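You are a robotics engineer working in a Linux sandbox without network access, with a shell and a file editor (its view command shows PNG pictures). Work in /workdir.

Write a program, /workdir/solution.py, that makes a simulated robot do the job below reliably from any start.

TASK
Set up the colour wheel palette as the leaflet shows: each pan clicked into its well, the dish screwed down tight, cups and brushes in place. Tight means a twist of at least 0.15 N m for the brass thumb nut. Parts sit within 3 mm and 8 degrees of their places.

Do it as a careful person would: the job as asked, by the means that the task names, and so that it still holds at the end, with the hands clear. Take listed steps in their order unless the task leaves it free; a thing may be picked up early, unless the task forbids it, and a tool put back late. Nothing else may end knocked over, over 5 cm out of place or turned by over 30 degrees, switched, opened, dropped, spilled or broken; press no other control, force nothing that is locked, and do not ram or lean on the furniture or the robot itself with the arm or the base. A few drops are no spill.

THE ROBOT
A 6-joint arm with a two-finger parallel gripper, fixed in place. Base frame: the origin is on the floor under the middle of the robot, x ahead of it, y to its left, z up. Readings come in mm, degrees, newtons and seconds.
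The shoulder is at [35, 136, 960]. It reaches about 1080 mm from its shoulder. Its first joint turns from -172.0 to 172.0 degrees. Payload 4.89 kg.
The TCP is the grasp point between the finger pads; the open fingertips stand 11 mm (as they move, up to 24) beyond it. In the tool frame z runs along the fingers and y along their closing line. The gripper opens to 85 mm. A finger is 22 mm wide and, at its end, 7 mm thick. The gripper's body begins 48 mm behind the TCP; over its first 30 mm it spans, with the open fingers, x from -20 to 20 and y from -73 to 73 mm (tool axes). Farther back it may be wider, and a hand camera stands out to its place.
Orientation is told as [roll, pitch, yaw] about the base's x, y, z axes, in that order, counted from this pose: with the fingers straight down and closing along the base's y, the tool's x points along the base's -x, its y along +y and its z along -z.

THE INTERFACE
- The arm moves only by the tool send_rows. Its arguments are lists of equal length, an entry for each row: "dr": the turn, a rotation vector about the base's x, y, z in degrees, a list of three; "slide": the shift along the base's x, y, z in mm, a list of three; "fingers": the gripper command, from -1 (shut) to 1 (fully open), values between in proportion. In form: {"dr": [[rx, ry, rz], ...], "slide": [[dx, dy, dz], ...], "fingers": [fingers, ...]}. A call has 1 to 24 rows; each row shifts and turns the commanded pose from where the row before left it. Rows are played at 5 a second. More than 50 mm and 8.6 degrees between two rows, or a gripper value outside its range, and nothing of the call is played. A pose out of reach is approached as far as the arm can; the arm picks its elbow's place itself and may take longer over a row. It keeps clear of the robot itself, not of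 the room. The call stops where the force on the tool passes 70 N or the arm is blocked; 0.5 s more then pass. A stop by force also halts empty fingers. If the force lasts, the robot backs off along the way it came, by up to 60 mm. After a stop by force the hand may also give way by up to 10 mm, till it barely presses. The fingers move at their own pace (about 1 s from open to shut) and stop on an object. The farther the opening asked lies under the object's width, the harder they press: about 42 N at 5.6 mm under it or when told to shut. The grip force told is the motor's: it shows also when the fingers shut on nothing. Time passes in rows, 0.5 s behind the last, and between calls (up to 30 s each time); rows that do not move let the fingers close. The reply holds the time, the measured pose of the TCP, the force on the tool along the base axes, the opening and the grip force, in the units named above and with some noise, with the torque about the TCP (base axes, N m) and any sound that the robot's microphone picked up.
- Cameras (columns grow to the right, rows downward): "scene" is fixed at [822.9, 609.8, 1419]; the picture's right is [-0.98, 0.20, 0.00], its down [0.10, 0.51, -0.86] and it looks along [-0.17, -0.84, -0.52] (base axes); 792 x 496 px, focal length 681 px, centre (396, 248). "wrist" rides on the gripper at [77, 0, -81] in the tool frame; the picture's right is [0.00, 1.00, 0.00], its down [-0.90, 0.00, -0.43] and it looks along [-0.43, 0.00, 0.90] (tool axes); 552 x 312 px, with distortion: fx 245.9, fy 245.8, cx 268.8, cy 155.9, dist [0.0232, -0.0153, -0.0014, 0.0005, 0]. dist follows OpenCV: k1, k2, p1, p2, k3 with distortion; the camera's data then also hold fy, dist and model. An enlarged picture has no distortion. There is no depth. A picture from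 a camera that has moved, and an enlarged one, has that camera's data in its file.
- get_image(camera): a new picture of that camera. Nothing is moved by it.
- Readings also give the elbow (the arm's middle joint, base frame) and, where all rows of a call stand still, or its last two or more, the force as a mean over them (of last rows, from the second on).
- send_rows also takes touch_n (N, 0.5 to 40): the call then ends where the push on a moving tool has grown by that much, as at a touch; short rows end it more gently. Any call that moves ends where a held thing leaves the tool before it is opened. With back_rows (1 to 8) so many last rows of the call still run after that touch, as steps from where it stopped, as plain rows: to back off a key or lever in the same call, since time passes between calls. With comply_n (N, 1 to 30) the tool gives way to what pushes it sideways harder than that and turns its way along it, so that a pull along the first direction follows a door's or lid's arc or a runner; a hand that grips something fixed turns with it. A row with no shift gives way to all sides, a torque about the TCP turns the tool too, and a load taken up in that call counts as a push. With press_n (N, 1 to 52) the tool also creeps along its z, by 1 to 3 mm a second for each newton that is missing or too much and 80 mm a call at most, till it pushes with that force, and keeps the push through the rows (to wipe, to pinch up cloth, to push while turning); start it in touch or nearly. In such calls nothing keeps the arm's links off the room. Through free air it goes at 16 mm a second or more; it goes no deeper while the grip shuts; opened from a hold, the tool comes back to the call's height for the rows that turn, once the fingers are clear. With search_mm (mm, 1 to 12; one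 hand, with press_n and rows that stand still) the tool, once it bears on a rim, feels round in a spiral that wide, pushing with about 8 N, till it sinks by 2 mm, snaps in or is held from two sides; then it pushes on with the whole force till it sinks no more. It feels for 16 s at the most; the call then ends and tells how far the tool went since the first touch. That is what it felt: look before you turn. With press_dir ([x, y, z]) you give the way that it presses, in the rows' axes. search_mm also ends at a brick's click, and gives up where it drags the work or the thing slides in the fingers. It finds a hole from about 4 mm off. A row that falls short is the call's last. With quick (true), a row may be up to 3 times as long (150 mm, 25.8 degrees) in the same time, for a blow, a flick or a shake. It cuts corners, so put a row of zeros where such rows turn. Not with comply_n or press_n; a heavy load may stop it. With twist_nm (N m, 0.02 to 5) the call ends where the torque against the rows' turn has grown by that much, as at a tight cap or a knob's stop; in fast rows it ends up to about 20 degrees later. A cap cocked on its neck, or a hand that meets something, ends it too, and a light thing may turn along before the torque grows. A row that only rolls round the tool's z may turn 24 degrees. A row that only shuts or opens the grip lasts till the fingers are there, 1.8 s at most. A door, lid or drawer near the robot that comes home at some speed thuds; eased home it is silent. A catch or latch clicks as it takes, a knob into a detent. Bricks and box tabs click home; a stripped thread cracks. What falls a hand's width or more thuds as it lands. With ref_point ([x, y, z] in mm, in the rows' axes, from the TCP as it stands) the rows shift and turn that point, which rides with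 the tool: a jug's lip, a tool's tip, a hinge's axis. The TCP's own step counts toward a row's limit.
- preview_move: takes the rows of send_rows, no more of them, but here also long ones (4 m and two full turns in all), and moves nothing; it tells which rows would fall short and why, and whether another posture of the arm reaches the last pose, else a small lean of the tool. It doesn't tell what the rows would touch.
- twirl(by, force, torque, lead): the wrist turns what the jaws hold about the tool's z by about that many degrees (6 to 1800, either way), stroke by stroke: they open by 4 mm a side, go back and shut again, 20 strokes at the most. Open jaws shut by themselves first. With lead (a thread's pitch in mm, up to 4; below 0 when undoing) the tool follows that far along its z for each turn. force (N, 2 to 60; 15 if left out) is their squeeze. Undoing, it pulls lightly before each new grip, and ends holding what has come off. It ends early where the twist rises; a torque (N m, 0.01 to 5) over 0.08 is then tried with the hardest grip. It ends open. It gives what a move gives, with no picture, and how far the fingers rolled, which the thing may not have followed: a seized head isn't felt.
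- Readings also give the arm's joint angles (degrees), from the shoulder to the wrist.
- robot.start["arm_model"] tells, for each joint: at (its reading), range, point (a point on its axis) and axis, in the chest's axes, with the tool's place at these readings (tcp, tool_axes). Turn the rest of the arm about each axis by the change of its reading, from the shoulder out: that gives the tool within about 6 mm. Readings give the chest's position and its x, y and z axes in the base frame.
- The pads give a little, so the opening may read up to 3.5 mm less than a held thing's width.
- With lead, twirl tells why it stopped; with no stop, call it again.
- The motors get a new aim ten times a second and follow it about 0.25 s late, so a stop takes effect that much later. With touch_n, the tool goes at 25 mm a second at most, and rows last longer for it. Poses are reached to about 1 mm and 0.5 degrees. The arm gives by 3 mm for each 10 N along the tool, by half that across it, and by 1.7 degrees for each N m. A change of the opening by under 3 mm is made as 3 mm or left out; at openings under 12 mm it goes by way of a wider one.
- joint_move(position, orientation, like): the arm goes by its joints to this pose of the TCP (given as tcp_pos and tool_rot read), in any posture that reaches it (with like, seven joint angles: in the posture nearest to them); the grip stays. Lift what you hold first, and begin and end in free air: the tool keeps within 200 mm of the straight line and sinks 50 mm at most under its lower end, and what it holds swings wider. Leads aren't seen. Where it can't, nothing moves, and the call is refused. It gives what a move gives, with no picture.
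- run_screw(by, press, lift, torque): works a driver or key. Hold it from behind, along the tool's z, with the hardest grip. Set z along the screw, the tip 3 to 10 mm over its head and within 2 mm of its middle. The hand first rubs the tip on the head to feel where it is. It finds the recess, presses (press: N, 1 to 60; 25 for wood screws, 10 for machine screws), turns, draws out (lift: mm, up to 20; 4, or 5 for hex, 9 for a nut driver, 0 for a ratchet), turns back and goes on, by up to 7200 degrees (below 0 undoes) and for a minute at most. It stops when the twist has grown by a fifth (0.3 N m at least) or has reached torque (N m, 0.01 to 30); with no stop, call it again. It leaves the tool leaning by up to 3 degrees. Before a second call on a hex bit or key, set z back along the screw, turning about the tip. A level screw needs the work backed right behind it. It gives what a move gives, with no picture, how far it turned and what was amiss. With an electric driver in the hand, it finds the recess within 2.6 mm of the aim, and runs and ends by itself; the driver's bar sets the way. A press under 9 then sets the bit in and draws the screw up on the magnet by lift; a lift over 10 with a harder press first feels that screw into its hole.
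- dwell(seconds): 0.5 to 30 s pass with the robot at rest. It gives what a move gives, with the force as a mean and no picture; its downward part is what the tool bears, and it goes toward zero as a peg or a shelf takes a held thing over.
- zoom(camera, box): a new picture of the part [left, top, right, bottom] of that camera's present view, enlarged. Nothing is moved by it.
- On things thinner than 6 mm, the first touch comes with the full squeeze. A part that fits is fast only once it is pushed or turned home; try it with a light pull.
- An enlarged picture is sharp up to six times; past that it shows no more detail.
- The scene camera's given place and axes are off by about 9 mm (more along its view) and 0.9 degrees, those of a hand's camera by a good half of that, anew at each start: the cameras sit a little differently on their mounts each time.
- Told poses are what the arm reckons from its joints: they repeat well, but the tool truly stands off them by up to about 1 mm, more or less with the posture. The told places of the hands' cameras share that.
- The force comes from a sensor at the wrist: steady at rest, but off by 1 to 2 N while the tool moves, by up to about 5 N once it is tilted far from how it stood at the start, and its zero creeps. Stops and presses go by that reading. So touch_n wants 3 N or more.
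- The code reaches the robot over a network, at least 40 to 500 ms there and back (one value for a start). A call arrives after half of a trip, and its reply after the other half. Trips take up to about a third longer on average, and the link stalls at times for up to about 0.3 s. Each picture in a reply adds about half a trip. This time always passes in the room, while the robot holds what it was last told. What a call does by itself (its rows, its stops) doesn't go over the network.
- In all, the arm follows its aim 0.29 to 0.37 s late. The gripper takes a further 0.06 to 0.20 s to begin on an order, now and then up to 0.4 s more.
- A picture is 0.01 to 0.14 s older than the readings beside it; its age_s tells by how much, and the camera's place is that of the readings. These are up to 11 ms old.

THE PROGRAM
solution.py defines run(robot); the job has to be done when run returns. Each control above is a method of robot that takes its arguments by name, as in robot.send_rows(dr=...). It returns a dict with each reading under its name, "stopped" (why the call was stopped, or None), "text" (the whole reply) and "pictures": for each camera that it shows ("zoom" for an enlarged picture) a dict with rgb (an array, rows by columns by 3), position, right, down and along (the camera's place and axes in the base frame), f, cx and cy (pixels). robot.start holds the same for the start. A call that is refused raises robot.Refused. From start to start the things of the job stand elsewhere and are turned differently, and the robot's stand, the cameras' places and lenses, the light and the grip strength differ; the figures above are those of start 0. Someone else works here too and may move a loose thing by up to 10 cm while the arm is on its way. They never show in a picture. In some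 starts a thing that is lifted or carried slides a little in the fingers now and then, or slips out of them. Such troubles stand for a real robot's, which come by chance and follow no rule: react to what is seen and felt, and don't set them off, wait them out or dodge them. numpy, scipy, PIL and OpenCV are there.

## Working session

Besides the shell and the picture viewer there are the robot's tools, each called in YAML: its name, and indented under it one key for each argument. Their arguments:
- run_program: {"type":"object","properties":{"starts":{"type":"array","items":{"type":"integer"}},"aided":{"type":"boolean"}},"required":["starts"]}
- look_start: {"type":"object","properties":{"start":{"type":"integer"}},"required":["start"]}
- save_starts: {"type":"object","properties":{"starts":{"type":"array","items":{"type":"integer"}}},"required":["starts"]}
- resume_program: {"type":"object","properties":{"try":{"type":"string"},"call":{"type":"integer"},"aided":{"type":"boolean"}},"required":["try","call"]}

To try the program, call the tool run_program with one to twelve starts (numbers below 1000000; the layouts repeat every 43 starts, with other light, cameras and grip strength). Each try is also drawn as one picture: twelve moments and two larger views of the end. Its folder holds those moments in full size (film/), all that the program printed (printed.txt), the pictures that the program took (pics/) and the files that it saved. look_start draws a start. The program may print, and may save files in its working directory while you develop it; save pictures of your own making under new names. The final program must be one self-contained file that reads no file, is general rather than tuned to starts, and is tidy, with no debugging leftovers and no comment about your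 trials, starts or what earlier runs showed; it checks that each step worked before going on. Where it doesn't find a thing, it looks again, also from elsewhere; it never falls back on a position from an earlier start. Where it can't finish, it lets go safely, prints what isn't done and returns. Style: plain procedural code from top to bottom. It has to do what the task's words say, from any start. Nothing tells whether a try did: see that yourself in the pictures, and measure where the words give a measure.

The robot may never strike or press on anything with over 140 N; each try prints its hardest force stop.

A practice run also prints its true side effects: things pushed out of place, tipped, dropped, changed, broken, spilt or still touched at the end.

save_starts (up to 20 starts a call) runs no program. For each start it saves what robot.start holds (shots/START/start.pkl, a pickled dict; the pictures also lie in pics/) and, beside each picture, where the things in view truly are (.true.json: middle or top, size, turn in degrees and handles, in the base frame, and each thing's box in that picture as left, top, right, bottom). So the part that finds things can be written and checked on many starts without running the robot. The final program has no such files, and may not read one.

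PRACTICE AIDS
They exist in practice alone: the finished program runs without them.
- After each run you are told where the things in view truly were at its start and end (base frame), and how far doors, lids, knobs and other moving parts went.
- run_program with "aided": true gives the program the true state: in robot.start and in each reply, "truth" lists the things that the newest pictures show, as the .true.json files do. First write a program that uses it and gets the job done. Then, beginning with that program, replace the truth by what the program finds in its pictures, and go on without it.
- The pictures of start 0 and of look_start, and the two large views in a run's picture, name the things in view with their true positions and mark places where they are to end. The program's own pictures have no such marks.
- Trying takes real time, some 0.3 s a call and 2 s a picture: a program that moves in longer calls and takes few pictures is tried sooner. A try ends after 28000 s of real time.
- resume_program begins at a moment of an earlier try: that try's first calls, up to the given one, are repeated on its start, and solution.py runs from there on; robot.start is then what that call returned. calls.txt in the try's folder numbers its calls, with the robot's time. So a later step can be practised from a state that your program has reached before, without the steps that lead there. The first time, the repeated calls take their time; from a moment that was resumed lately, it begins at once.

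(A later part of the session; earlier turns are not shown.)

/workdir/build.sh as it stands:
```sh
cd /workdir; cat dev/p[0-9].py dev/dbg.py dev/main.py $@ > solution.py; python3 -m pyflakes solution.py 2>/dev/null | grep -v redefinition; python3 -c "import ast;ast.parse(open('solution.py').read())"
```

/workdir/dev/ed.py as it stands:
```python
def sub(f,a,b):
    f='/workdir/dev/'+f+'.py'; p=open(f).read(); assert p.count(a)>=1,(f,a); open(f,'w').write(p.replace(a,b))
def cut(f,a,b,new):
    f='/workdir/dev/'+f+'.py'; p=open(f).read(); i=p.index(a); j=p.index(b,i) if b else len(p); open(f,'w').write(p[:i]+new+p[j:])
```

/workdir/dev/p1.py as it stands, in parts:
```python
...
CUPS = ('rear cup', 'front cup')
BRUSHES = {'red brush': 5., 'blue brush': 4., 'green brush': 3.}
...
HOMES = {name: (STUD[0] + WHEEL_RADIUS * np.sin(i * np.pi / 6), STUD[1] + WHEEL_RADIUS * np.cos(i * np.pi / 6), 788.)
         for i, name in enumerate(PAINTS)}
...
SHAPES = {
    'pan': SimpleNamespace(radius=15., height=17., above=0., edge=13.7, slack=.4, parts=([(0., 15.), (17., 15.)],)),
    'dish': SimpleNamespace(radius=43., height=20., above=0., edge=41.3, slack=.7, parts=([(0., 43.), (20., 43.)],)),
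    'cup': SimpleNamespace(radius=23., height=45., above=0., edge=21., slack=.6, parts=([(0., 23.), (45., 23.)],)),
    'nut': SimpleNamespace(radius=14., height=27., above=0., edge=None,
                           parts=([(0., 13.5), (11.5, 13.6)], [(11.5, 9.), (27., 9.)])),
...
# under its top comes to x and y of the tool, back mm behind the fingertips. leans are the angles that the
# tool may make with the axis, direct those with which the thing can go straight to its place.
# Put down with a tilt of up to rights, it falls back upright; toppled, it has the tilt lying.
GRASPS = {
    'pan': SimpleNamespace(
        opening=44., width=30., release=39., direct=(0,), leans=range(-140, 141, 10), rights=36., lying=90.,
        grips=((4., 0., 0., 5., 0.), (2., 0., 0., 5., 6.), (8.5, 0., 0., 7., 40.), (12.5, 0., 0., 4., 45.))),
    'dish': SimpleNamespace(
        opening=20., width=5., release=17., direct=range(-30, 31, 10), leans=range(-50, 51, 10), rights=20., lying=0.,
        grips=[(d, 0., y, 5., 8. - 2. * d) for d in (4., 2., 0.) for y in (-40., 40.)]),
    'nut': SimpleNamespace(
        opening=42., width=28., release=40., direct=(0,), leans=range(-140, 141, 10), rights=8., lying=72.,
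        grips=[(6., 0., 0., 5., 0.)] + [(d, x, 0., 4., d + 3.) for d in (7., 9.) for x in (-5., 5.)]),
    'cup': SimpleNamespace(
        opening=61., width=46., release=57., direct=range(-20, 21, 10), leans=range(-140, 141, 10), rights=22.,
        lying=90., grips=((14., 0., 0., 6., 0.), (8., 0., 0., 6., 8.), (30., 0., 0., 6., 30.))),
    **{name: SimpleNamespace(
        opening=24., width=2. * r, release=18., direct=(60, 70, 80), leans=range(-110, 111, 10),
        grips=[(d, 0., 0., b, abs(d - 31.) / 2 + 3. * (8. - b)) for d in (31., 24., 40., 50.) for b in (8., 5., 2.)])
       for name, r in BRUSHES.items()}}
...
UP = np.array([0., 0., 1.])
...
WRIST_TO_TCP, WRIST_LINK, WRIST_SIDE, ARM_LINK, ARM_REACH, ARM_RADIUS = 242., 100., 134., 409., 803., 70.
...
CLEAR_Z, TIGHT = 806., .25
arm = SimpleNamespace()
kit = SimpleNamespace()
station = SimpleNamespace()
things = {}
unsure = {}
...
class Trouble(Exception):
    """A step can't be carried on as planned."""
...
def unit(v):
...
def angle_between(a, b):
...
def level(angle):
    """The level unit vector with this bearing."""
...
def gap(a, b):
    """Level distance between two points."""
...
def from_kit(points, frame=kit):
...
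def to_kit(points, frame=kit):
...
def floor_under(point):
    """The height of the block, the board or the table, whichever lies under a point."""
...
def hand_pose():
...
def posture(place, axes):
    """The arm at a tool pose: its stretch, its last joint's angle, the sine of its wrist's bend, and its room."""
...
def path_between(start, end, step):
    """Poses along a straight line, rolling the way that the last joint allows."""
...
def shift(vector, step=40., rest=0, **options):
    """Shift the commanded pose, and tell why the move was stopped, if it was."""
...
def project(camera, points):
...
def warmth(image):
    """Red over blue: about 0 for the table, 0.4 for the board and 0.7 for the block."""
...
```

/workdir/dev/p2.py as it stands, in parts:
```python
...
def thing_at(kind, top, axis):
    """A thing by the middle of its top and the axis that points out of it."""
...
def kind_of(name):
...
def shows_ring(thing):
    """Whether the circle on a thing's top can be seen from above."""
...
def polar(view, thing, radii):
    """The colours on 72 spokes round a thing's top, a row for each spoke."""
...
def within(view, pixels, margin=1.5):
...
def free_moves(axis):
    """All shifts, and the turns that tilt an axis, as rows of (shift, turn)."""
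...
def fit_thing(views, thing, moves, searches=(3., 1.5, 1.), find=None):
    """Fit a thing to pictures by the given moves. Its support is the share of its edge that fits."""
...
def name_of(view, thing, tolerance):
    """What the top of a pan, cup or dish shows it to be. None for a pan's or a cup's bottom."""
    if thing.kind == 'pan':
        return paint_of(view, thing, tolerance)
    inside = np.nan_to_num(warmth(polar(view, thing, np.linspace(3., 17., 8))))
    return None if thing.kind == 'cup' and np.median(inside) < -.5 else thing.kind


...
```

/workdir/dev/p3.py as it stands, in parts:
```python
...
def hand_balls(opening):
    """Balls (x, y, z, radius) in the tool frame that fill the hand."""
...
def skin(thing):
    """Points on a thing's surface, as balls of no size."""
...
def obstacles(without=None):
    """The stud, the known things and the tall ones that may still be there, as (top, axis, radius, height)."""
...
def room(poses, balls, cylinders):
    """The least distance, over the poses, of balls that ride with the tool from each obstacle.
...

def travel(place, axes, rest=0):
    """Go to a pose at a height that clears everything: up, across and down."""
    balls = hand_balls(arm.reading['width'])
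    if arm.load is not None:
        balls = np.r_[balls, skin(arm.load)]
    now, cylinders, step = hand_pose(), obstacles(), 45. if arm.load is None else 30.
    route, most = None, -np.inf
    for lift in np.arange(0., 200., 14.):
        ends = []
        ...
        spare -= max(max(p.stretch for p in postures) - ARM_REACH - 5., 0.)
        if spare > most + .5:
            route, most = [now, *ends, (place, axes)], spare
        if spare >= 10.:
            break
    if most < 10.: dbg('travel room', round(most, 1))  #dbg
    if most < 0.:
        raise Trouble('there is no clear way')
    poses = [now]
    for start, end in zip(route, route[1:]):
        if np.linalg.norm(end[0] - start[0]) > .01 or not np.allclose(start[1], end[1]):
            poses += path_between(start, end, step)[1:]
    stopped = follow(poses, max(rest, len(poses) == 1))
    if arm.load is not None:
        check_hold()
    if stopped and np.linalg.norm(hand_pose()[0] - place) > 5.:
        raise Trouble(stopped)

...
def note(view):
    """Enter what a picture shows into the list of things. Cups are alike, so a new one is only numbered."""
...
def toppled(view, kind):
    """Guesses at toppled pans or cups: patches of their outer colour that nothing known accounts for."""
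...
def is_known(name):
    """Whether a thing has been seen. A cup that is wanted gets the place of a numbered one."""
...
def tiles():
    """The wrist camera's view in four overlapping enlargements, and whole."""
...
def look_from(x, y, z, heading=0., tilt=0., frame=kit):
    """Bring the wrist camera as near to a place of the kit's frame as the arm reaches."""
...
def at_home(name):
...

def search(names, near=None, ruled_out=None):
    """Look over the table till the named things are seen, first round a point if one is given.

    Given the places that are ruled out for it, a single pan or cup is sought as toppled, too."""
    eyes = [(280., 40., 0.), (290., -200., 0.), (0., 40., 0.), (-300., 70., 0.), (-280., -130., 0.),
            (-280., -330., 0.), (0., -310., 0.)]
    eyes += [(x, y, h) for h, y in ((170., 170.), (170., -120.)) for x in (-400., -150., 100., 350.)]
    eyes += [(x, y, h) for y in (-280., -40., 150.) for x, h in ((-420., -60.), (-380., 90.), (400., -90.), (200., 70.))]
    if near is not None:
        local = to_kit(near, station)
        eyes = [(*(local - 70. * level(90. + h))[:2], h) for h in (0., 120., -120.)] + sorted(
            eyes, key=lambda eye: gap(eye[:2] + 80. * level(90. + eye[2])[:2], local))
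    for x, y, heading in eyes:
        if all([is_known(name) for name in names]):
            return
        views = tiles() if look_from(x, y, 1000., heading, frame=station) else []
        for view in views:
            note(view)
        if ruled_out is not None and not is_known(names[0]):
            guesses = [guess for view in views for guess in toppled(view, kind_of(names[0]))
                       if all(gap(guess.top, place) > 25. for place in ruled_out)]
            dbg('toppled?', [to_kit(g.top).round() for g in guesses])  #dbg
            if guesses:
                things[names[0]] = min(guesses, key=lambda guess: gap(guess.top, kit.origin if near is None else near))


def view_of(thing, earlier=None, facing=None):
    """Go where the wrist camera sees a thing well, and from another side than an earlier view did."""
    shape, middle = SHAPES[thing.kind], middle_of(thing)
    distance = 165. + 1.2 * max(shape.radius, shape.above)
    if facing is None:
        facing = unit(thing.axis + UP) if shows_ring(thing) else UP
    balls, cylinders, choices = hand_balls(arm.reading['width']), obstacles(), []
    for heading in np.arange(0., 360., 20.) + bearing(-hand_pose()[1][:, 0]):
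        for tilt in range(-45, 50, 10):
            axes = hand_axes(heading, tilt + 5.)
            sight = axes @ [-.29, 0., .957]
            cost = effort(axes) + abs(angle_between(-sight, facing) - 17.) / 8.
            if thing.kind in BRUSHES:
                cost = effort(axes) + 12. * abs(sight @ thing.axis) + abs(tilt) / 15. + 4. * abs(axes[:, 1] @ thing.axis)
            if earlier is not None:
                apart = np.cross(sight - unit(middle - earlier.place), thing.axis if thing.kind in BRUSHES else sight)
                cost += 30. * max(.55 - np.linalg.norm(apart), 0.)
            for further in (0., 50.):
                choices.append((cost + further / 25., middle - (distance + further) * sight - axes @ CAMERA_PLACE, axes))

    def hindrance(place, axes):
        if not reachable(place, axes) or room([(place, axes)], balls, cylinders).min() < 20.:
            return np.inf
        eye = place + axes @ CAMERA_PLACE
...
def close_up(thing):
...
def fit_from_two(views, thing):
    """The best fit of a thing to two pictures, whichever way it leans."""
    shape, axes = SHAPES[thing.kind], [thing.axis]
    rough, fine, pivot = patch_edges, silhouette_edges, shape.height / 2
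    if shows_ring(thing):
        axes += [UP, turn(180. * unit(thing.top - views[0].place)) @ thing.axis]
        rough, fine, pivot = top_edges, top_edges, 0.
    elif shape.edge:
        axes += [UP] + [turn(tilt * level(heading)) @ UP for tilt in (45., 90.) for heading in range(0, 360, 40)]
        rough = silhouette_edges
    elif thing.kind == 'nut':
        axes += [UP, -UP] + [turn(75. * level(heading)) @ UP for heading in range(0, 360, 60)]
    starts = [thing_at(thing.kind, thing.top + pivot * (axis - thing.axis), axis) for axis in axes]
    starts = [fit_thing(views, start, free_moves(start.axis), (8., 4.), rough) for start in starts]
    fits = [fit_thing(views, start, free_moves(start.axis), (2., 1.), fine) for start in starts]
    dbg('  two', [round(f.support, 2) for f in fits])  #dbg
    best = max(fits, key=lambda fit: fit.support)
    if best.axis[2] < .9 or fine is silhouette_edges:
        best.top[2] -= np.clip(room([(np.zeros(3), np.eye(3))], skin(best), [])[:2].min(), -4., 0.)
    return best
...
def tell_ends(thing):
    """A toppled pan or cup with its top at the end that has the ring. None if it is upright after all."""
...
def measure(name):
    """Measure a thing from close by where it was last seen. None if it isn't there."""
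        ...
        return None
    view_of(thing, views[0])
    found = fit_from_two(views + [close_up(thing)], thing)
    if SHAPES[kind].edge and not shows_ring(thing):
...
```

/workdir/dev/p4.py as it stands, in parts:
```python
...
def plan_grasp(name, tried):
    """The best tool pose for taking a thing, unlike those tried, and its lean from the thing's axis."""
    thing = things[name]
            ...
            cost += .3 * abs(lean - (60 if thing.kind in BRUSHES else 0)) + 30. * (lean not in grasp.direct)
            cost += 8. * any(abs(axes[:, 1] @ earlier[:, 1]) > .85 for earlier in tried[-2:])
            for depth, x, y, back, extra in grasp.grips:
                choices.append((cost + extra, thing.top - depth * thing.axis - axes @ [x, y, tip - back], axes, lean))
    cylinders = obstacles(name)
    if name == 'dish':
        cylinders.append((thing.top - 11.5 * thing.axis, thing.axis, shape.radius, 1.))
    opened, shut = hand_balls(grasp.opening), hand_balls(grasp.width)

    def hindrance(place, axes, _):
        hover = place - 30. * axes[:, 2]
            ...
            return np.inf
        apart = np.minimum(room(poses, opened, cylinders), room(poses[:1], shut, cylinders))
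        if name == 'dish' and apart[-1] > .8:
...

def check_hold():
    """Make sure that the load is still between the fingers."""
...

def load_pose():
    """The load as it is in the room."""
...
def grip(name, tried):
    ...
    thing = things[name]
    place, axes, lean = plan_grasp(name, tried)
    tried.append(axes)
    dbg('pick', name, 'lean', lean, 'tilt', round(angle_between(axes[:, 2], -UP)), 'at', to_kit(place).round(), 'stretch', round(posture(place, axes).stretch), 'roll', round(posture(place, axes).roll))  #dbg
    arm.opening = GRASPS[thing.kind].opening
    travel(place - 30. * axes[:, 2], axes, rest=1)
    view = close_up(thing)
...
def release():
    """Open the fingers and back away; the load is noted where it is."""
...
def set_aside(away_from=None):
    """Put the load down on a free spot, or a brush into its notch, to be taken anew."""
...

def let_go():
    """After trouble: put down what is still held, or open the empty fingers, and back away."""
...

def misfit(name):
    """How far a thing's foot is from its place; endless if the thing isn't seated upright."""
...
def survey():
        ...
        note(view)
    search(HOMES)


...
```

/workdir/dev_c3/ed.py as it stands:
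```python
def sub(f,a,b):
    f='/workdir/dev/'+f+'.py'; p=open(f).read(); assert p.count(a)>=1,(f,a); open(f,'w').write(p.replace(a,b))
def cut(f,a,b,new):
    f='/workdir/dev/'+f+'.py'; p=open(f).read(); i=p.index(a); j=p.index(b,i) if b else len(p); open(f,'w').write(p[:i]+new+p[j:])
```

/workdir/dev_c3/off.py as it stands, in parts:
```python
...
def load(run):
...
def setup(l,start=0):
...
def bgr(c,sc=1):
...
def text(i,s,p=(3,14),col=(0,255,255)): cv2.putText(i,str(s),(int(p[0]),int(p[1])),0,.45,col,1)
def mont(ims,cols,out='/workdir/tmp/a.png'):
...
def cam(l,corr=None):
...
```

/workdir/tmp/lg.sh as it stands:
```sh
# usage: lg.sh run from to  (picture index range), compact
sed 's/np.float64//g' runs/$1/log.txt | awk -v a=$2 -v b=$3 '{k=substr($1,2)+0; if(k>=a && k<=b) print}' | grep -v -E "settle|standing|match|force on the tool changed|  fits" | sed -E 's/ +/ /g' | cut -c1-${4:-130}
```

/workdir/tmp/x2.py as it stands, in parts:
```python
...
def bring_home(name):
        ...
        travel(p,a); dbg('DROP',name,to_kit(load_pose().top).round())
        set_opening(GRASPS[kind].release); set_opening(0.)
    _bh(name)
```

View /workdir/tmp/a.png

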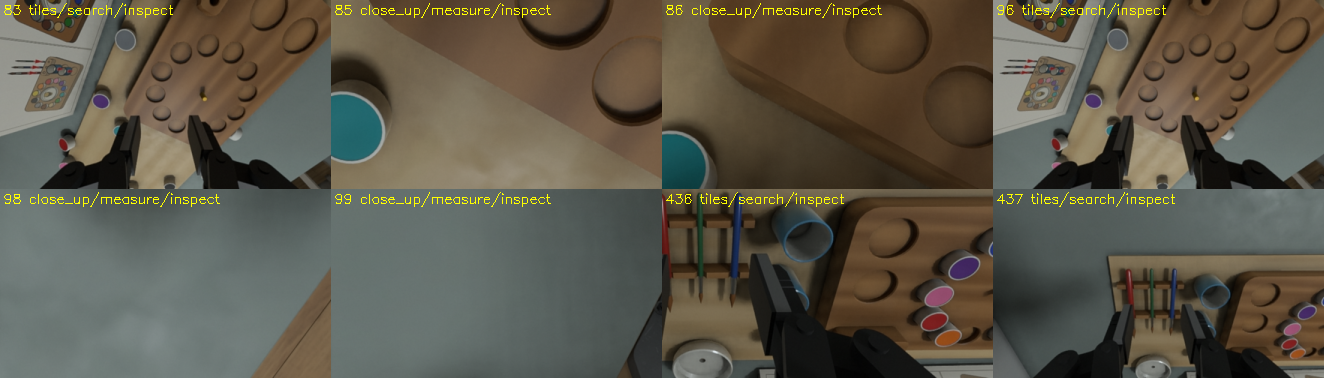

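```bash
cd /workdir && cp -r dev dev_c4 && cat > /tmp/e.py <<'E'
exec(open('/workdir/dev/ed.py').read())
# cup inside
sub('p2',"""    return None if thing.kind == 'cup' and np.median(inside) < -.5 else thing.kind""",
"""    return None if thing.kind == 'cup' and not -.5 < np.median(inside) < .36 else thing.kind""")
sub('p2',"None for a pan's or a cup's bottom.","None if it shows no paint, or no cup's pale inside.")
# fits
sub('p3',"""    rough, fine, pivot = patch_edges, silhouette_edges, shape.height / 2
""","""    rough, fine, pivot = patch_edges, silhouette_edges, shape.height / 2
    searches = (8., 4.) if shape.edge else (24., 8., 4.)
""")
sub('p3',"free_moves(start.axis), (8., 4.), rough)","free_moves(start.axis), searches, rough)")
sub('p3','def view_of(thing, earlier=None, facing=None):','def view_of(thing, earlier=(), facing=None):')
sub('p3',"from another side than an earlier view did","from another side than the earlier views did")
sub('p3',"""            if earlier is not None:
                apart = np.cross(sight - unit(middle - earlier.place),""","""            for view in earlier:
                apart = np.cross(sight - unit(middle - view.place),""")
cut('p3',"    view_of(thing, views[0])\n",None,'''    fits, least = [], .22 if kind in BRUSHES else .35 if shows_ring(thing) else .5
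    while len(views) < 3 and not any(fit.support > least + (.16 if thing.axis[2] > .6 else .3) for fit in fits):
        if fits and fits[0].support < .6 * least:
            break
        view_of(thing, views)
        views.append(close_up(thing))
        fits += [fit_from_two([view, views[-1]], thing) for view in views[:-1]]
    found = max(fits, key=lambda fit: fit.support)
    if found.support < least:
        return None
    return tell_ends(found) if SHAPES[kind].edge and not shows_ring(thing) else found


def leads(name):
    """Note one place after another where a thing may be: where it was last, and where a search shows it."""
    last, ruled_out = things[name].top if is_known(name) else None, []
    if last is not None:
        yield
    for views in scan(last):
        if is_known(name):
            yield
        elif kind_of(name) in ('pan', 'cup'):
            guesses = [guess for view in views for guess in toppled(view, kind_of(name))]
            dbg('toppled?', [to_kit(g.top).round() for g in guesses])  #dbg
            for guess in sorted(guesses, key=lambda guess: gap(guess.top, kit.origin if last is None else last)):
                if sum(gap(guess.top, place) < 25. for place in ruled_out) < 1:
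                    ruled_out.append(guess.top)
                    things[name] = guess
                    yield


def inspect(name):
    """Find a thing, from elsewhere if it isn't where it was, and measure how it lies."""
    for _ in leads(name):
        thing = measure(name)
        if thing:
            thing.doubt = 0.
            things[name] = thing
            unsure.pop(name, None)
            dbg('inspect', name, to_kit(thing.top).round(1), 'tilt', round(angle_between(thing.axis, UP)), 'sup', round(thing.support, 2))  #dbg
            return thing
        dbg('not there', name)  #dbg
        thing = things.pop(name)
        if thing.top[2] > CLEAR_Z:
            unsure[name] = thing
    raise Trouble('it is not to be found')
''')
sub('p3',"if sum(gap(guess.top, place) < 25. for place in ruled_out) < 1:","if all(gap(guess.top, place) > 25. for place in ruled_out):")
cut('p3',"def search(names, near=None, ruled_out=None):","    eyes = [(280.",'''def scan(near=None):
    """Look over the table from place to place, first round a point if one is given, and yield each one's views."""
''')
cut('p3',"    for x, y, heading in eyes:\n","def view_of(",'''    for x, y, heading in eyes:
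        views = tiles() if look_from(x, y, 1000., heading, frame=station) else []
        for view in views:
            note(view)
        yield views


''')
sub('p4',"    search(HOMES)\n","""    for _ in scan():
        if all([is_known(name) for name in HOMES]):
            break
""")
# travel
cut('p3',"def travel(place, axes, rest=0):","    poses = [now]\n",'''def plan_route(goal, balls):
    """Poses on a way to the goal that clears everything: up, across and down, nearer the shoulder if need be."""
    now, cylinders, route, most = hand_pose(), obstacles(), None, -np.inf

    def raised(pose, lift, pull):
        place, axes = pose
        lowest = (balls[:, :3] @ axes[2] - balls[:, 3]).min()
        inward = unit((arm.shoulder - place) * [1., 1., 0.])
        return np.r_[place[:2], max(place[2], CLEAR_Z + lift - lowest)] + pull * inward, axes

    for pull in (0., 80., 160., -80.):
        for lift in np.arange(0., 200., 14.):
            stops = [raised(now, lift, pull), raised(goal, lift, pull)]
            if pull:
                stops = [raised(now, lift / 2, 0.), *stops, raised(goal, lift / 2, 0.)]
            poses = [pose for leg in zip(stops, stops[1:]) for pose in path_between(*leg, 15.)]
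            postures = [posture(*pose) for pose in poses]
            spare = min(room(poses, balls, cylinders).min(), min(p.room for p in postures) + 20., 10.)
            spare -= max(max(p.stretch for p in postures) - ARM_REACH - 5., 0.)
            if spare > most + .5:
                route, most = [now, *stops, goal], spare
            if spare >= 10.:
                break
        if most < 10.: dbg('travel room', pull, round(most, 1))  #dbg
        if most >= 0.:
            return route
    raise Trouble('there is no clear way')


def travel(place, axes, rest=0):
    """Go to a pose over everything that stands between."""
    balls = hand_balls(arm.reading['width'])
    if arm.load is not None:
        balls = np.r_[balls, skin(arm.load)]
    route, step = plan_route((place, axes), balls), 45. if arm.load is None else 30.
''')
sub('p3',"    poses = [now]\n","    poses = route[:1]\n")
# grips
sub('p1',"""# tool may make with the axis, direct those""","""# tool may make with the axis, direct those""")
sub('p1',"opening=44., width=30.,","openings=(44., 37.), width=30.,")
sub('p1',"opening=20., width=5.,","openings=(20., 14.), width=5.,")
sub('p1',"opening=42., width=28.,","openings=(42., 35.), width=28.,")
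sub('p1',"opening=61., width=46.,","openings=(61., 53.), width=46.,")
sub('p1',"opening=24., width=2. * r,","openings=(24., 2. * r + 6.5), width=2. * r,")
sub('p1',"""        grips=[(d, 0., 0., b, abs(d - 31.) / 2 + 3. * (8. - b)) for d in (31., 24., 40., 50.) for b in (8., 5., 2.)])""",
"""        grips=[(d, 0., 0., b, abs(d - 31.) / 2 + 3. * (8. - b) + 25. * (d > 55.))
               for d in (31., 24., 40., 50., 12., 65., 78., 90.) for b in (8., 5., 2.)])""")
sub('p4','''"""The best tool pose for taking a thing, unlike those tried, and its lean from the thing's axis."""''','''"""The best tool pose for taking a thing, unlike those tried, with its lean from the thing's axis and its opening."""''')
cut('p4',"            cost += 8. * any(abs(axes[:, 1] @ earlier","    cylinders = obstacles(name)",'''            for depth, x, y, back, extra in grasp.grips:
                place = thing.top - depth * thing.axis - axes @ [x, y, tip - back]
                extra += 8. * sum(abs(axes[:, 1] @ a[:, 1]) > .85 and gap(place, p) < 14. for p, a in tried)
                choices += [(cost + extra + 15. * i, place, axes, lean, opening) for i, opening in enumerate(grasp.openings)]
''')
sub('p4',"    opened, shut = hand_balls(grasp.opening), hand_balls(grasp.width)\n","    hands = {opening: hand_balls(opening) for opening in (*grasp.openings, grasp.width)}\n")
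sub('p4',"def hindrance(place, axes, _):","def hindrance(place, axes, _, opening):")
sub('p4',"room(poses, opened, cylinders), room(poses[:1], shut, cylinders))","room(poses, hands[opening], cylinders), room(poses[:1], hands[grasp.width], cylinders))")
sub('p4',"""    place, axes, lean = plan_grasp(name, tried)
    tried.append(axes)
""","""    place, axes, lean, arm.opening = plan_grasp(name, tried)
    tried.append((place, axes))
""")
sub('p4',"    arm.opening = GRASPS[thing.kind].opening\n","")
sub('p4',"'stretch', round(posture(place, axes).stretch), 'roll', round(posture(place, axes).roll))","'open', arm.opening, 'depth', round((thing.top - place) @ thing.axis))")
cut('p4','def check_hold():','def load_pose():','''def holds():
    """Whether the load is between the fingers."""
    return -3.2 < arm.reading['width'] - GRASPS[arm.load.kind].width < 3.5


def check_hold():
    if not holds():
        dbg('LOST', arm.load_name, arm.reading['width'])  #dbg
        raise Trouble('it is not in the fingers')


''')
cut('p4','def let_go():','def misfit(name):','''def fallen(name):
    """A thing as it is first looked for when it has left the fingers: right under where it was."""
    top, shape = things[name].top, SHAPES[kind_of(name)]
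    if name in HOMES and gap(top, from_kit(HOMES[name])) < 6.:
        return at_home(name)
    axis, height = (level(station.yaw + 90.), shape.radius) if name in BRUSHES else (UP, shape.height)
    return thing_at(kind_of(name), [*top[:2], floor_under(top) + height], axis)


def let_go():
    """After trouble: put down what is still held, or open the empty fingers, and back away."""
    name = arm.load_name
    if name is None:
        if hand_pose()[0][2] < CLEAR_Z + 30.:
            shift(-30. * hand_pose()[1][:, 2], 12.)
        return
    try:
        check_hold()
        set_aside()
    except Trouble:
        if arm.reading['width'] > GRASPS[arm.load.kind].width - 3.2:
            shift(-150. * UP, 5., touch_n=4.)
        release()
        things[name] = fallen(name)


''')
E
python3 /tmp/e.py; sed -i 's/set_opening(GRASPS\[kind\].release); set_opening(0.)/set_opening(GRASPS[kind].release); set_opening(0.); check_hold()/' tmp/x2.py; sh build.sh; python3 tmp/v7.py | cut -c1-150; cat > tmp/t6.py <<'E'
exec(open('/workdir/dev/off.py').read())
def dbg(*a): pass
import os
for run in ['016_start12','016_start19','016_start23','016_start25','016_start27','015_start2','015_start15','019_start7','019_start9','019_start3']:
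    L=load(run); w=[]
    for l in L:
        if not ('close_up/measure' in l['tag'] or 'tiles' in l['tag']): continue
        setup(l); v=None
        for n,t in l['things'].items():
            if t.kind=='cup' and t.axis[2]>.95 and t.support>.8:
                v=v or cam(l); px=project(v,t.top)
                if within(v,px,60) and fit_thing([v],t,np.eye(6)[:2]).support>.7: w.append(np.median(np.nan_to_num(warmth(polar(v,t,np.linspace(3,17,8))))))
    print(run,len(w),np.percentile(w,[0,50,100]) if w else '')
E
python3 tmp/t6.py
```

```text
  two [np.float64(0.61)]
12 456 [ 85.285 175.31  761.   ] [ 82.8   179.719 745.059] [-0.712 -0.702 -0.001]
  two [np.float64(0.73)]
12 466 [ 82.57  179.461 761.   ] [ 83.199 179.807 745.005] [-0.711 -0.703 -0.   ]
  two [np.float64(0.72)]
12 474 [ 85.451 175.334 761.   ] [ 82.784 179.709 745.683] [-0.712 -0.702  0.004]
  two [np.float64(0.29)]
9 370 [256.297 -12.033 761.   ] [256.694 -10.984 758.08 ] [ 0.707 -0.702 -0.086]
  two [np.float64(0.42)]
9 392 [256.717 -12.236 765.625] [256.731 -12.496 766.391] [ 0.706 -0.704  0.074]
  two [np.float64(0.52)]
7 402 [294.816 -13.665 761.   ] [293.619 -14.306 764.209] [0.999 0.006 0.045]
[166.573 164.197 889.951] [-0.027  0.341 -0.94 ] {'stretch': np.float64(795.8482263842121), 'roll': np.float64(-151.83534959631226), 'bend': np.float6
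016_start12 9 [0.023 0.044 0.061]
016_start19 9 [0.032 0.038 0.088]
016_start23 7 [0.034 0.073 0.121]
016_start25 7 [-0.006  0.005  0.154]
016_start27 7 [0.002 0.025 0.1  ]
015_start2 4 [0.033 0.09  0.141]
015_start15 4 [0.016 0.049 0.093]
019_start7 24 [0.007 0.017 0.107]
019_start9 28 [0.015 0.017 0.135]
019_start3 7 [-0.007  0.005  0.144]
```

```bash
cd /workdir && sed -i 's/np.median(inside) < .36/np.median(inside) < .3/' dev/p2.py && cat tmp/x2.py > tmp/x3.py && cat >> tmp/x3.py <<'E'
_pp=put_in_place
def put_in_place(name):
    return _pp(name) if name in CUPS or name in BRUSHES else 'skip'
_pr=print
def print(*a,**k):
    if 'skip' not in str(a) and 'that far' not in str(a): _pr(*a,**k)
_MAXTR=22; _MAXT=1500
E
sh build.sh tmp/x3.py
```

```text
(no output)
```

run_program:
  starts: [12,3,7,9,1,5]

```text
start 12: the program ran to its end; ended at 854 s after 715 calls; force stops 0; side effects: none; picture: runs/020_start12/film.png
truly, at the start (base frame, mm): palette block middle [732.0, -251.0, 774.0], turned -135.0 degrees; mixing dish middle [640.0, -514.0, 759.0], turned -42.0 degrees; water cup middle [541.0, -336.0, 771.0], turned -135.0 degrees; water cup middle [598.0, -392.0, 771.0], turned -135.0 degrees; short red brush middle [471.0, -462.0, 767.0], turned -135.0 degrees; short blue brush middle [522.0, -406.0, 766.0], turned -135.0 degrees; short green brush middle [493.0, -431.0, 764.0], turned -135.0 degrees; round yellow pan middle [690.0, -21.0, 748.0], turned 86.0 degrees; round orange pan middle [741.0, 14.0, 748.0], turned -151.0 degrees; round red pan middle [1071.0, -98.0, 757.0], turned -11.0 degrees; round pink pan middle [1002.0, -173.0, 757.0], turned -131.0 degrees; round purple pan middle [974.0, -219.0, 757.0],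 turned -42.0 degrees; round blue pan middle [1014.0, -20.0, 757.0], turned 118.0 degrees; round teal pan middle [854.0, -103.0, 757.0], turned -135.0 degrees; round green pan middle [924.0, 70.0, 757.0], turned -68.0 degrees; round beige pan middle [974.0, 14.0, 757.0], turned 99.0 degrees
truly, at the end (base frame, mm): palette block middle [732.0, -251.0, 774.0], turned -135.0 degrees; mixing dish middle [577.0, -517.0, 759.0], turned -33.0 degrees; water cup middle [614.0, -275.0, 793.0], turned -136.0 degrees; water cup middle [659.0, -319.0, 793.0], turned -135.0 degrees; short red brush middle [733.0, -349.0, 854.0], turned 101.0 degrees; short blue brush middle [707.0, -432.0, 753.0], turned 119.0 degrees; short green brush middle [697.0, -385.0, 848.0], turned -74.0 degrees; round yellow pan middle [690.0, -21.0, 748.0], turned 86.0 degrees; round orange pan middle [741.0, 14.0, 748.0], turned -151.0 degrees; round red pan middle [1071.0, -98.0, 757.0], turned -11.0 degrees; round pink pan middle [1002.0, -173.0, 757.0], turned -131.0 degrees; round purple pan middle [974.0, -219.0, 757.0], turned -42.0 degrees; round blue pan middle [1014.0, -20.0, 757.0], turned 118.0 degrees; round teal pan middle [854.0, -103.0, 757.0], turned -135.0 degrees; round green pan middle [924.0, 70.0, 757.0], turned -68.0 degrees; round beige pan middle [974.0, 14.0, 757.0], turned 99.0 degrees
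The blue brush is not in place: the hand has no way to it.
real 992 pics 412
SUMMARY done 4 70 rear cup: lost; 85 front cup: lost; 101 red brush: lost; 111 red brush: the hand has no room to put it down; 129 blue brush: lost; 276 blue brush: it is not to be found; 286 green brush: lost; 296 green brush: the hand has no room to put it down; 336 blue brush: it sits badly in the fingers x2; 363 blue brush: the hand has no way to it x2

start 3: the program ran to its end; ended at 574 s after 456 calls; force stops 0; side effects: none; picture: runs/020_start3/film.png
truly, at the start (base frame, mm): palette block middle [661.0, -322.0, 774.0], turned -135.0 degrees; mixing dish middle [560.0, -638.0, 759.0], turned -41.0 degrees; water cup middle [470.0, -407.0, 771.0], turned -135.0 degrees; water cup middle [521.0, -469.0, 771.0], turned -179.0 degrees; short red brush middle [400.0, -533.0, 767.0], turned -135.0 degrees; short blue brush middle [451.0, -477.0, 766.0], turned -135.0 degrees; short green brush middle [422.0, -502.0, 764.0], turned -135.0 degrees; round yellow pan middle [603.0, -115.0, 748.0], turned 84.0 degrees; round orange pan middle [609.0, 19.0, 748.0], turned 136.0 degrees; round red pan middle [981.0, -242.0, 754.0], turned -155.0 degrees; round pink pan middle [1009.0, -186.0, 757.0], turned -78.0 degrees; round purple pan middle [861.0, -320.0, 757.0], turned -117.0 degrees; round blue pan middle [675.0, -14.0, 748.0], turned 148.0 degrees; round teal pan middle [853.0, -247.0, 757.0], turned 18.0 degrees; round green pan middle [940.0, -112.0, 757.0], turned 139.0 degrees; round beige pan middle [898.0, -58.0, 757.0], turned -112.0 degrees
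truly, at the end (base frame, mm): palette block middle [661.0, -322.0, 774.0], turned -135.0 degrees; mixing dish middle [560.0, -638.0, 759.0], turned -41.0 degrees; water cup middle [544.0, -345.0, 793.0], turned -135.0 degrees; water cup middle [588.0, -390.0, 793.0], turned -177.0 degrees; short red brush middle [663.0, -420.0, 854.0], turned -164.0 degrees; short blue brush middle [741.0, -499.0, 744.0], turned -44.0 degrees; short green brush middle [626.0, -456.0, 848.0], turned -69.0 degrees; round yellow pan middle [603.0, -115.0, 748.0], turned 84.0 degrees; round orange pan middle [609.0, 19.0, 748.0], turned 136.0 degrees; round red pan middle [981.0, -242.0, 754.0], turned -156.0 degrees; round pink pan middle [1009.0, -186.0, 757.0], turned -78.0 degrees; round purple pan middle [861.0, -320.0, 757.0], turned -117.0 degrees; round blue pan middle [675.0, -14.0, 748.0], turned 148.0 degrees; round teal pan middle [853.0, -248.0, 757.0], turned 18.0 degrees; round green pan middle [940.0, -112.0, 757.0], turned 139.0 degrees; round beige pan middle [898.0, -58.0, 757.0], turned -112.0 degrees
The blue brush is not in place: the hand has no way to it.
real 673 pics 240
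SUMMARY done 4 70 rear cup: lost; 85 front cup: lost; 101 red brush: lost; 111 red brush: the hand has no room to put it down; 129 blue brush: lost; 170 blue brush: the hand has no way to it x2; 183 green brush: lost; 193 green brush: the hand has no room to put it down x2; 222 blue brush: the hand has no way to it; 230 red brush: it has moved

start 7: the program ran to its end; ended at 755 s after 532 calls; force stops 0; side effects: none; picture: runs/020_start7/film.png
truly, at the start (base frame, mm): palette block middle [595.0, 240.0, 774.0], turned -90.0 degrees; mixing dish middle [762.0, -127.0, 758.0], turned -67.0 degrees; water cup middle [520.0, 45.0, 771.0], turned -90.0 degrees; water cup middle [647.0, 51.0, 771.0], turned 135.0 degrees; short red brush middle [560.0, -94.0, 767.0], turned -90.0 degrees; short blue brush middle [557.0, -18.0, 766.0], turned -90.0 degrees; short green brush middle [554.0, -56.0, 764.0], turned -90.0 degrees; round yellow pan middle [364.0, 254.0, 748.0], turned 145.0 degrees; round orange pan middle [443.0, 276.0, 748.0], turned -89.0 degrees; round red pan middle [660.0, 567.0, 757.0], turned 24.0 degrees; round pink pan middle [653.0, 480.0, 757.0], turned 40.0 degrees; round purple pan middle [747.0, 422.0, 757.0], turned 129.0 degrees; round blue pan middle [582.0, 508.0, 757.0], turned -74.0 degrees; round teal pan middle [737.0, 234.0, 757.0], turned -22.0 degrees; round green pan middle [414.0, 390.0, 748.0], turned 125.0 degrees; round beige pan middle [455.0, 564.0, 754.0], turned -62.0 degrees
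truly, at the end (base frame, mm): palette block middle [595.0, 240.0, 774.0], turned -90.0 degrees; mixing dish middle [762.0, -127.0, 758.0], turned -67.0 degrees; water cup middle [529.0, 140.0, 793.0], turned -92.0 degrees; water cup middle [591.0, 140.0, 793.0], turned 132.0 degrees; short red brush middle [665.0, 172.0, 854.0], turned -80.0 degrees; short blue brush middle [665.0, 146.0, 851.0], turned -89.0 degrees; short green brush middle [617.0, 173.0, 780.0], turned -179.0 degrees; round yellow pan middle [364.0, 254.0, 748.0], turned 145.0 degrees; round orange pan middle [443.0, 276.0, 748.0], turned -89.0 degrees; round red pan middle [660.0, 567.0, 757.0], turned 24.0 degrees; round pink pan middle [653.0, 480.0, 757.0], turned 40.0 degrees; round purple pan middle [747.0, 422.0, 757.0], turned 129.0 degrees; round blue pan middle [582.0, 508.0, 757.0], turned -74.0 degrees; round teal pan middle [737.0, 234.0, 757.0], turned -22.0 degrees; round green pan middle [414.0, 390.0, 748.0], turned 125.0 degrees; round beige pan middle [454.0, 564.0, 754.0], turned -62.0 degrees
The green brush is not in place: the hand has no way to it.
real 796 pics 256
SUMMARY done 4 70 rear cup: lost; 85 front cup: lost; 102 red brush: lost; 112 red brush: the hand has no room to put it down; 130 blue brush: lost; 162 green brush: lost; 179 green brush: it doesn't go in; 189 green brush: stopped in row 13: the arm was blocked;  x9; 217 green brush: stopped in row 7: the arm was blocked; t; 227 green brush: the hand has no way to it

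start 9: the program ran to its end; ended at 477 s after 378 calls; force stops 0; side effects: none; picture: runs/020_start9/film.png
truly, at the start (base frame, mm): palette block middle [767.0, -286.0, 774.0], turned -135.0 degrees; mixing dish middle [609.0, -629.0, 759.0], turned -29.0 degrees; water cup middle [576.0, -371.0, 771.0], turned -135.0 degrees; water cup middle [626.0, -438.0, 771.0], turned 26.0 degrees; short red brush middle [506.0, -497.0, 767.0], turned -135.0 degrees; short blue brush middle [558.0, -442.0, 766.0], turned -135.0 degrees; short green brush middle [529.0, -466.0, 764.0], turned -135.0 degrees; round yellow pan middle [952.0, -93.0, 757.0], turned -98.0 degrees; round orange pan middle [934.0, -40.0, 757.0], turned -40.0 degrees; round red pan middle [1112.0, -92.0, 753.0], turned -38.0 degrees; round pink pan middle [1058.0, -173.0, 757.0], turned 88.0 degrees; round purple pan middle [906.0, -363.0, 757.0], turned 45.0 degrees; round blue pan middle [848.0, -95.0, 757.0], turned -31.0 degrees; round teal pan middle [997.0, -242.0, 757.0], turned -104.0 degrees; round green pan middle [1005.0, -8.0, 757.0], turned 94.0 degrees; round beige pan middle [1043.0, -46.0, 757.0], turned 66.0 degrees
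truly, at the end (base frame, mm): palette block middle [767.0, -286.0, 774.0], turned -135.0 degrees; mixing dish middle [609.0, -629.0, 759.0], turned -29.0 degrees; water cup middle [650.0, -310.0, 793.0], turned -137.0 degrees; water cup middle [694.0, -354.0, 793.0], turned 29.0 degrees; short red brush middle [769.0, -384.0, 854.0], turned -117.0 degrees; short blue brush middle [751.0, -402.0, 851.0], turned -153.0 degrees; short green brush middle [732.0, -421.0, 848.0], turned -170.0 degrees; round yellow pan middle [952.0, -93.0, 757.0], turned -98.0 degrees; round orange pan middle [934.0, -40.0, 757.0], turned -40.0 degrees; round red pan middle [1113.0, -92.0, 753.0], turned -38.0 degrees; round pink pan middle [1058.0, -172.0, 757.0], turned 88.0 degrees; round purple pan middle [906.0, -363.0, 757.0], turned 45.0 degrees; round blue pan middle [848.0, -95.0, 757.0], turned -31.0 degrees; round teal pan middle [997.0, -242.0, 757.0], turned -103.0 degrees; round green pan middle [1005.0, -8.0, 757.0], turned 94.0 degrees; round beige pan middle [1043.0, -46.0, 757.0], turned 66.0 degrees
real 587 pics 195
SUMMARY done 5 70 rear cup: lost; 85 front cup: lost; 101 red brush: lost; 118 red brush: the hand has no room to put it down; 136 blue brush: lost; 168 green brush: lost

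start 1: the program ran to its end; ended at 565 s after 460 calls; force stops 0; side effects: none; picture: runs/020_start1/film.png
truly, at the start (base frame, mm): palette block middle [661.0, -392.0, 774.0], turned -135.0 degrees; mixing dish middle [472.0, -740.0, 757.0], turned -63.0 degrees; water cup middle [470.0, -477.0, 771.0], turned -135.0 degrees; water cup middle [570.0, -602.0, 771.0], turned 57.0 degrees; short red brush middle [400.0, -604.0, 767.0], turned -135.0 degrees; short blue brush middle [451.0, -548.0, 766.0], turned -135.0 degrees; short green brush middle [422.0, -572.0, 764.0], turned -135.0 degrees; round yellow pan middle [802.0, -150.0, 757.0], turned 22.0 degrees; round orange pan middle [900.0, -121.0, 757.0], turned -98.0 degrees; round red pan middle [950.0, -268.0, 757.0], turned 30.0 degrees; round pink pan middle [1021.0, -220.0, 755.0], turned 129.0 degrees; round purple pan middle [880.0, -398.0, 757.0], turned 52.0 degrees; round blue pan middle [871.0, -245.0, 757.0], turned -135.0 degrees; round teal pan middle [771.0, -477.0, 757.0], turned -154.0 degrees; round green pan middle [940.0, -176.0, 757.0], turned -156.0 degrees; round beige pan middle [619.0, -99.0, 748.0], turned 62.0 degrees
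truly, at the end (base frame, mm): palette block middle [661.0, -392.0, 774.0], turned -135.0 degrees; mixing dish middle [471.0, -740.0, 757.0], turned -63.0 degrees; water cup middle [587.0, -460.0, 793.0], turned -135.0 degrees; water cup middle [543.0, -416.0, 793.0], turned 100.0 degrees; short red brush middle [662.0, -490.0, 854.0], turned 169.0 degrees; short blue brush middle [644.0, -508.0, 851.0], turned -168.0 degrees; short green brush middle [625.0, -528.0, 849.0], turned -144.0 degrees; round yellow pan middle [802.0, -150.0, 757.0], turned 22.0 degrees; round orange pan middle [900.0, -121.0, 757.0], turned -98.0 degrees; round red pan middle [950.0, -268.0, 757.0], turned 30.0 degrees; round pink pan middle [1021.0, -219.0, 755.0], turned 128.0 degrees; round purple pan middle [880.0, -398.0, 757.0], turned 52.0 degrees; round blue pan middle [871.0, -245.0, 757.0], turned -135.0 degrees; round teal pan middle [771.0, -477.0, 757.0], turned -154.0 degrees; round green pan middle [940.0, -176.0, 757.0], turned -156.0 degrees; round beige pan middle [619.0, -99.0, 748.0], turned 62.0 degrees
real 664 pics 243
SUMMARY done 5 70 rear cup: lost; 85 front cup: lost; 136 red brush: lost; 159 blue brush: lost; 177 blue brush: the hand has no room to put it down x2; 216 green brush: lost

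start 5: the program ran to its end; ended at 665 s after 440 calls; force stops 0; side effects: none; picture: runs/020_start5/film.png
truly, at the start (base frame, mm): palette block middle [661.0, -322.0, 774.0], turned -135.0 degrees; mixing dish middle [513.0, -663.0, 759.0], turned -167.0 degrees; water cup middle [488.0, -403.0, 771.0], turned 47.0 degrees; water cup middle [573.0, -524.0, 771.0], turned 41.0 degrees; short red brush middle [400.0, -533.0, 767.0], turned -135.0 degrees; short blue brush middle [451.0, -477.0, 766.0], turned -135.0 degrees; short green brush middle [422.0, -502.0, 764.0], turned -135.0 degrees; round yellow pan middle [486.0, -187.0, 748.0], turned 122.0 degrees; round orange pan middle [890.0, -48.0, 757.0], turned -154.0 degrees; round red pan middle [987.0, -212.0, 757.0], turned 177.0 degrees; round pink pan middle [954.0, -269.0, 754.0], turned 121.0 degrees; round purple pan middle [871.0, -262.0, 757.0], turned -135.0 degrees; round blue pan middle [861.0, -106.0, 757.0], turned 114.0 degrees; round teal pan middle [783.0, -174.0, 757.0], turned -135.0 degrees; round green pan middle [915.0, -130.0, 757.0], turned -135.0 degrees; round beige pan middle [756.0, -52.0, 757.0], turned 166.0 degrees
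truly, at the end (base frame, mm): palette block middle [661.0, -322.0, 774.0], turned -135.0 degrees; mixing dish middle [513.0, -663.0, 759.0], turned -167.0 degrees; water cup middle [587.0, -390.0, 793.0], turned 45.0 degrees; water cup middle [544.0, -346.0, 793.0], turned 66.0 degrees; short red brush middle [662.0, -420.0, 854.0], turned -161.0 degrees; short blue brush middle [644.0, -438.0, 851.0], turned 129.0 degrees; short green brush middle [626.0, -456.0, 848.0], turned -70.0 degrees; round yellow pan middle [486.0, -187.0, 748.0], turned 122.0 degrees; round orange pan middle [890.0, -48.0, 757.0], turned -154.0 degrees; round red pan middle [987.0, -212.0, 757.0], turned 177.0 degrees; round pink pan middle [954.0, -269.0, 754.0], turned 121.0 degrees; round purple pan middle [871.0, -262.0, 757.0], turned -135.0 degrees; round blue pan middle [861.0, -106.0, 757.0], turned 114.0 degrees; round teal pan middle [783.0, -174.0, 757.0], turned -135.0 degrees; round green pan middle [915.0, -130.0, 757.0], turned -135.0 degrees; round beige pan middle [756.0, -52.0, 757.0], turned 166.0 degrees
real 726 pics 219
SUMMARY done 5 70 rear cup: lost; 79 front cup: lost; 95 red brush: lost; 112 red brush: the hand has no room to put it down; 130 blue brush: lost; 166 green brush: lost; 177 green brush: the hand has no room to put it down
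```

```bash
cd /workdir && f(){ sh tmp/lg.sh 020_start$1 $2 $3 135 | grep -v -E "LOST|block \[|heard|press|toppled\? \[\]|two|still|note [^b]" | uniq; echo; }; f 7 160 232 | awk '!s[substr($0,index($0,"]"),40)]++' | head -40; f 12 129 150 | head -12;  f 12 322 366; f 3 165 172
```

```text
[161 381] inspect green brush [295.8 -12.9 763.6] tilt 90 sup 0.89
[161 381] pick green brush lean 70 tilt 20 at [296. -38. 779.] open 24.0 depth 25
[162 395] DROP green brush [154. 55. 898.]
[162 397] TROUBLE green brush it is not in the fingers
[165 412] inspect green brush [131.2 40.9 773.4] tilt 65 sup 0.89
[171 419] pick green brush lean 70 tilt 5 at [168. 32. 776.] open 24.0 depth 33
[173 433] end [8.8] [1.69]
[173 433] end [-1.] [0.51]
[173 433] slide [ -0.8 -11.6 3. ] 0.0 0.0
[173 436] lower green brush [-0.3 0.2 20.1] False [-2.3, -2.4, 1.1]
[174 437] end [0.] [1.88]
[174 437] end [-0.6] [0.97]
[174 437] slide [0. 0.7 0.5] 0.0 0.0
[174 444] lower green brush [-0.9 0.1 20. ] False [-2.4, -2.5, 1.1]
[175 445] end [-0.2] [2.06]
[175 445] end [-0.6] [0.79]
[175 445] slide [0.1 0.9 0.5] 0.0 0.0
[175 448] lower green brush [ 0.7 -0.3 20.1] False [-1.7, -1.7, 0.7]
[176 449] end [-0.7] [1.92]
[176 449] end [-0.3] [1.56]
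[176 449] slide [0.1 1.3 0.1] 0.0 0.0
[176 452] lower green brush [ 0. 0.2 19.9] False [-2.1, -2.0, 0.8]
[177 453] end [-0.1] [2.03]
[177 453] end [-0.6] [0.44]
[177 453] slide [0.1 0.8 0.4] 0.0 0.0
[177 456] lower green brush [ 0.2 0.5 20.1] False [-2.2, -2.3, 0.7]
[178 457] end [-0.3] [1.95]
[178 457] end [-0.6] [4.11]
[178 457] slide [0.1 1.2 0.4] 0.0 0.0
[178 460] lower green brush [-0.2 -0.3 20. ] False [-2.5, -1.7, 0.5]
[179 461] end [-0.3] [1.78]
[179 461] end [-0.8] [1.32]
[179 461] slide [0.1 1.3 0.6] 0.0 0.0
[179 464] lower green brush [ 0.4 -0.3 19.8] False [-2.4, -2.5, 1.0]
[179 465] TROUBLE green brush it doesn't go in
[181 472] not there green brush
[186 477] travel room 0.0 5.7
[189 489] travel room 0.0 -3.0
[189 489] travel room 80.0 1.6
[189 493] STOP stopped in row 13: the arm was blocked; the commanded pose is now the [623.2, 134.4, 969.8]
[129 248] DROP blue brush [114. 62. 906.]
[129 251] TROUBLE blue brush it is not in the fingers
[131 256] not there blue brush
[146 277] travel room 0.0 9.0

[322 574] inspect green brush [119.9 68.6 875.6] tilt 1 sup 0.7
[322 574] DONE green brush 0.4
[327 578] note blue brush [ 87. 159. 761.] 0.0 None
[330 585] inspect blue brush [ 85.3 148.6 768. ] tilt 120 sup 0.78
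[330 585] pick blue brush lean 110 tilt 29 at [ 73. 108. 807.] open 24.0 depth 56
[331 594] aside blue brush [259. -68. 781.] tilt 20
[334 610] inspect blue brush [258.1 -10.5 764.7] tilt 90 sup 0.9
[334 610] pick blue brush lean 70 tilt 20 at [258. -36. 780.] open 24.0 depth 25
[336 626] end [-2.8] [0.15]
[336 626] end [-12.1] [-0.]
[336 626] TROUBLE blue brush it sits badly in the fingers
[336 626] aside blue brush [258. -38. 781.] tilt 20
[339 644] inspect blue brush [258.1 -21.7 765. ] tilt 90 sup 0.58
[345 648] pick blue brush lean 60 tilt 30 at [258. -45. 779.] open 24.0 depth 23
[347 664] end [-12.1] [-0.]
[347 664] TROUBLE blue brush it sits badly in the fingers
[347 664] aside blue brush [258. -36. 780.] tilt 30
[349 677] not there blue brush
[354 679] note blue brush [173. 98. 761.] 0.0 None
[354 679] travel room 0.0 4.7
[357 689] inspect blue brush [169.1 103.1 754. ] tilt 89 sup 0.78
[357 689] travel room 0.0 -13.2
[357 689] travel room 80.0 9.9
[363 697] TROUBLE blue brush the hand has no way to it
[366 713] pick dish lean 0 tilt 1 at [257. 81. 783.] open 20.0 depth -15

[170 329] TROUBLE blue brush the hand has no way to it
```

```bash
cd /workdir && cat > tmp/v6.py <<'E'
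exec(open('/workdir/dev/off.py').read())
ims=[]
for run,ks in (('7',(170,171,172,173,178,181,182,226)),('12',(140,328,335,345,346,356)),('3',(162,163))):
    L=load('020_start'+run)
    for k in ks:
        i=bgr(L[k]['pic']['rgb'],.6); text(i,f"s{run} {k} {L[k]['tag'][:26]}"); ims.append(i)
mont(ims,4)
E
python3 tmp/v6.py
```

```text
(no output)
```

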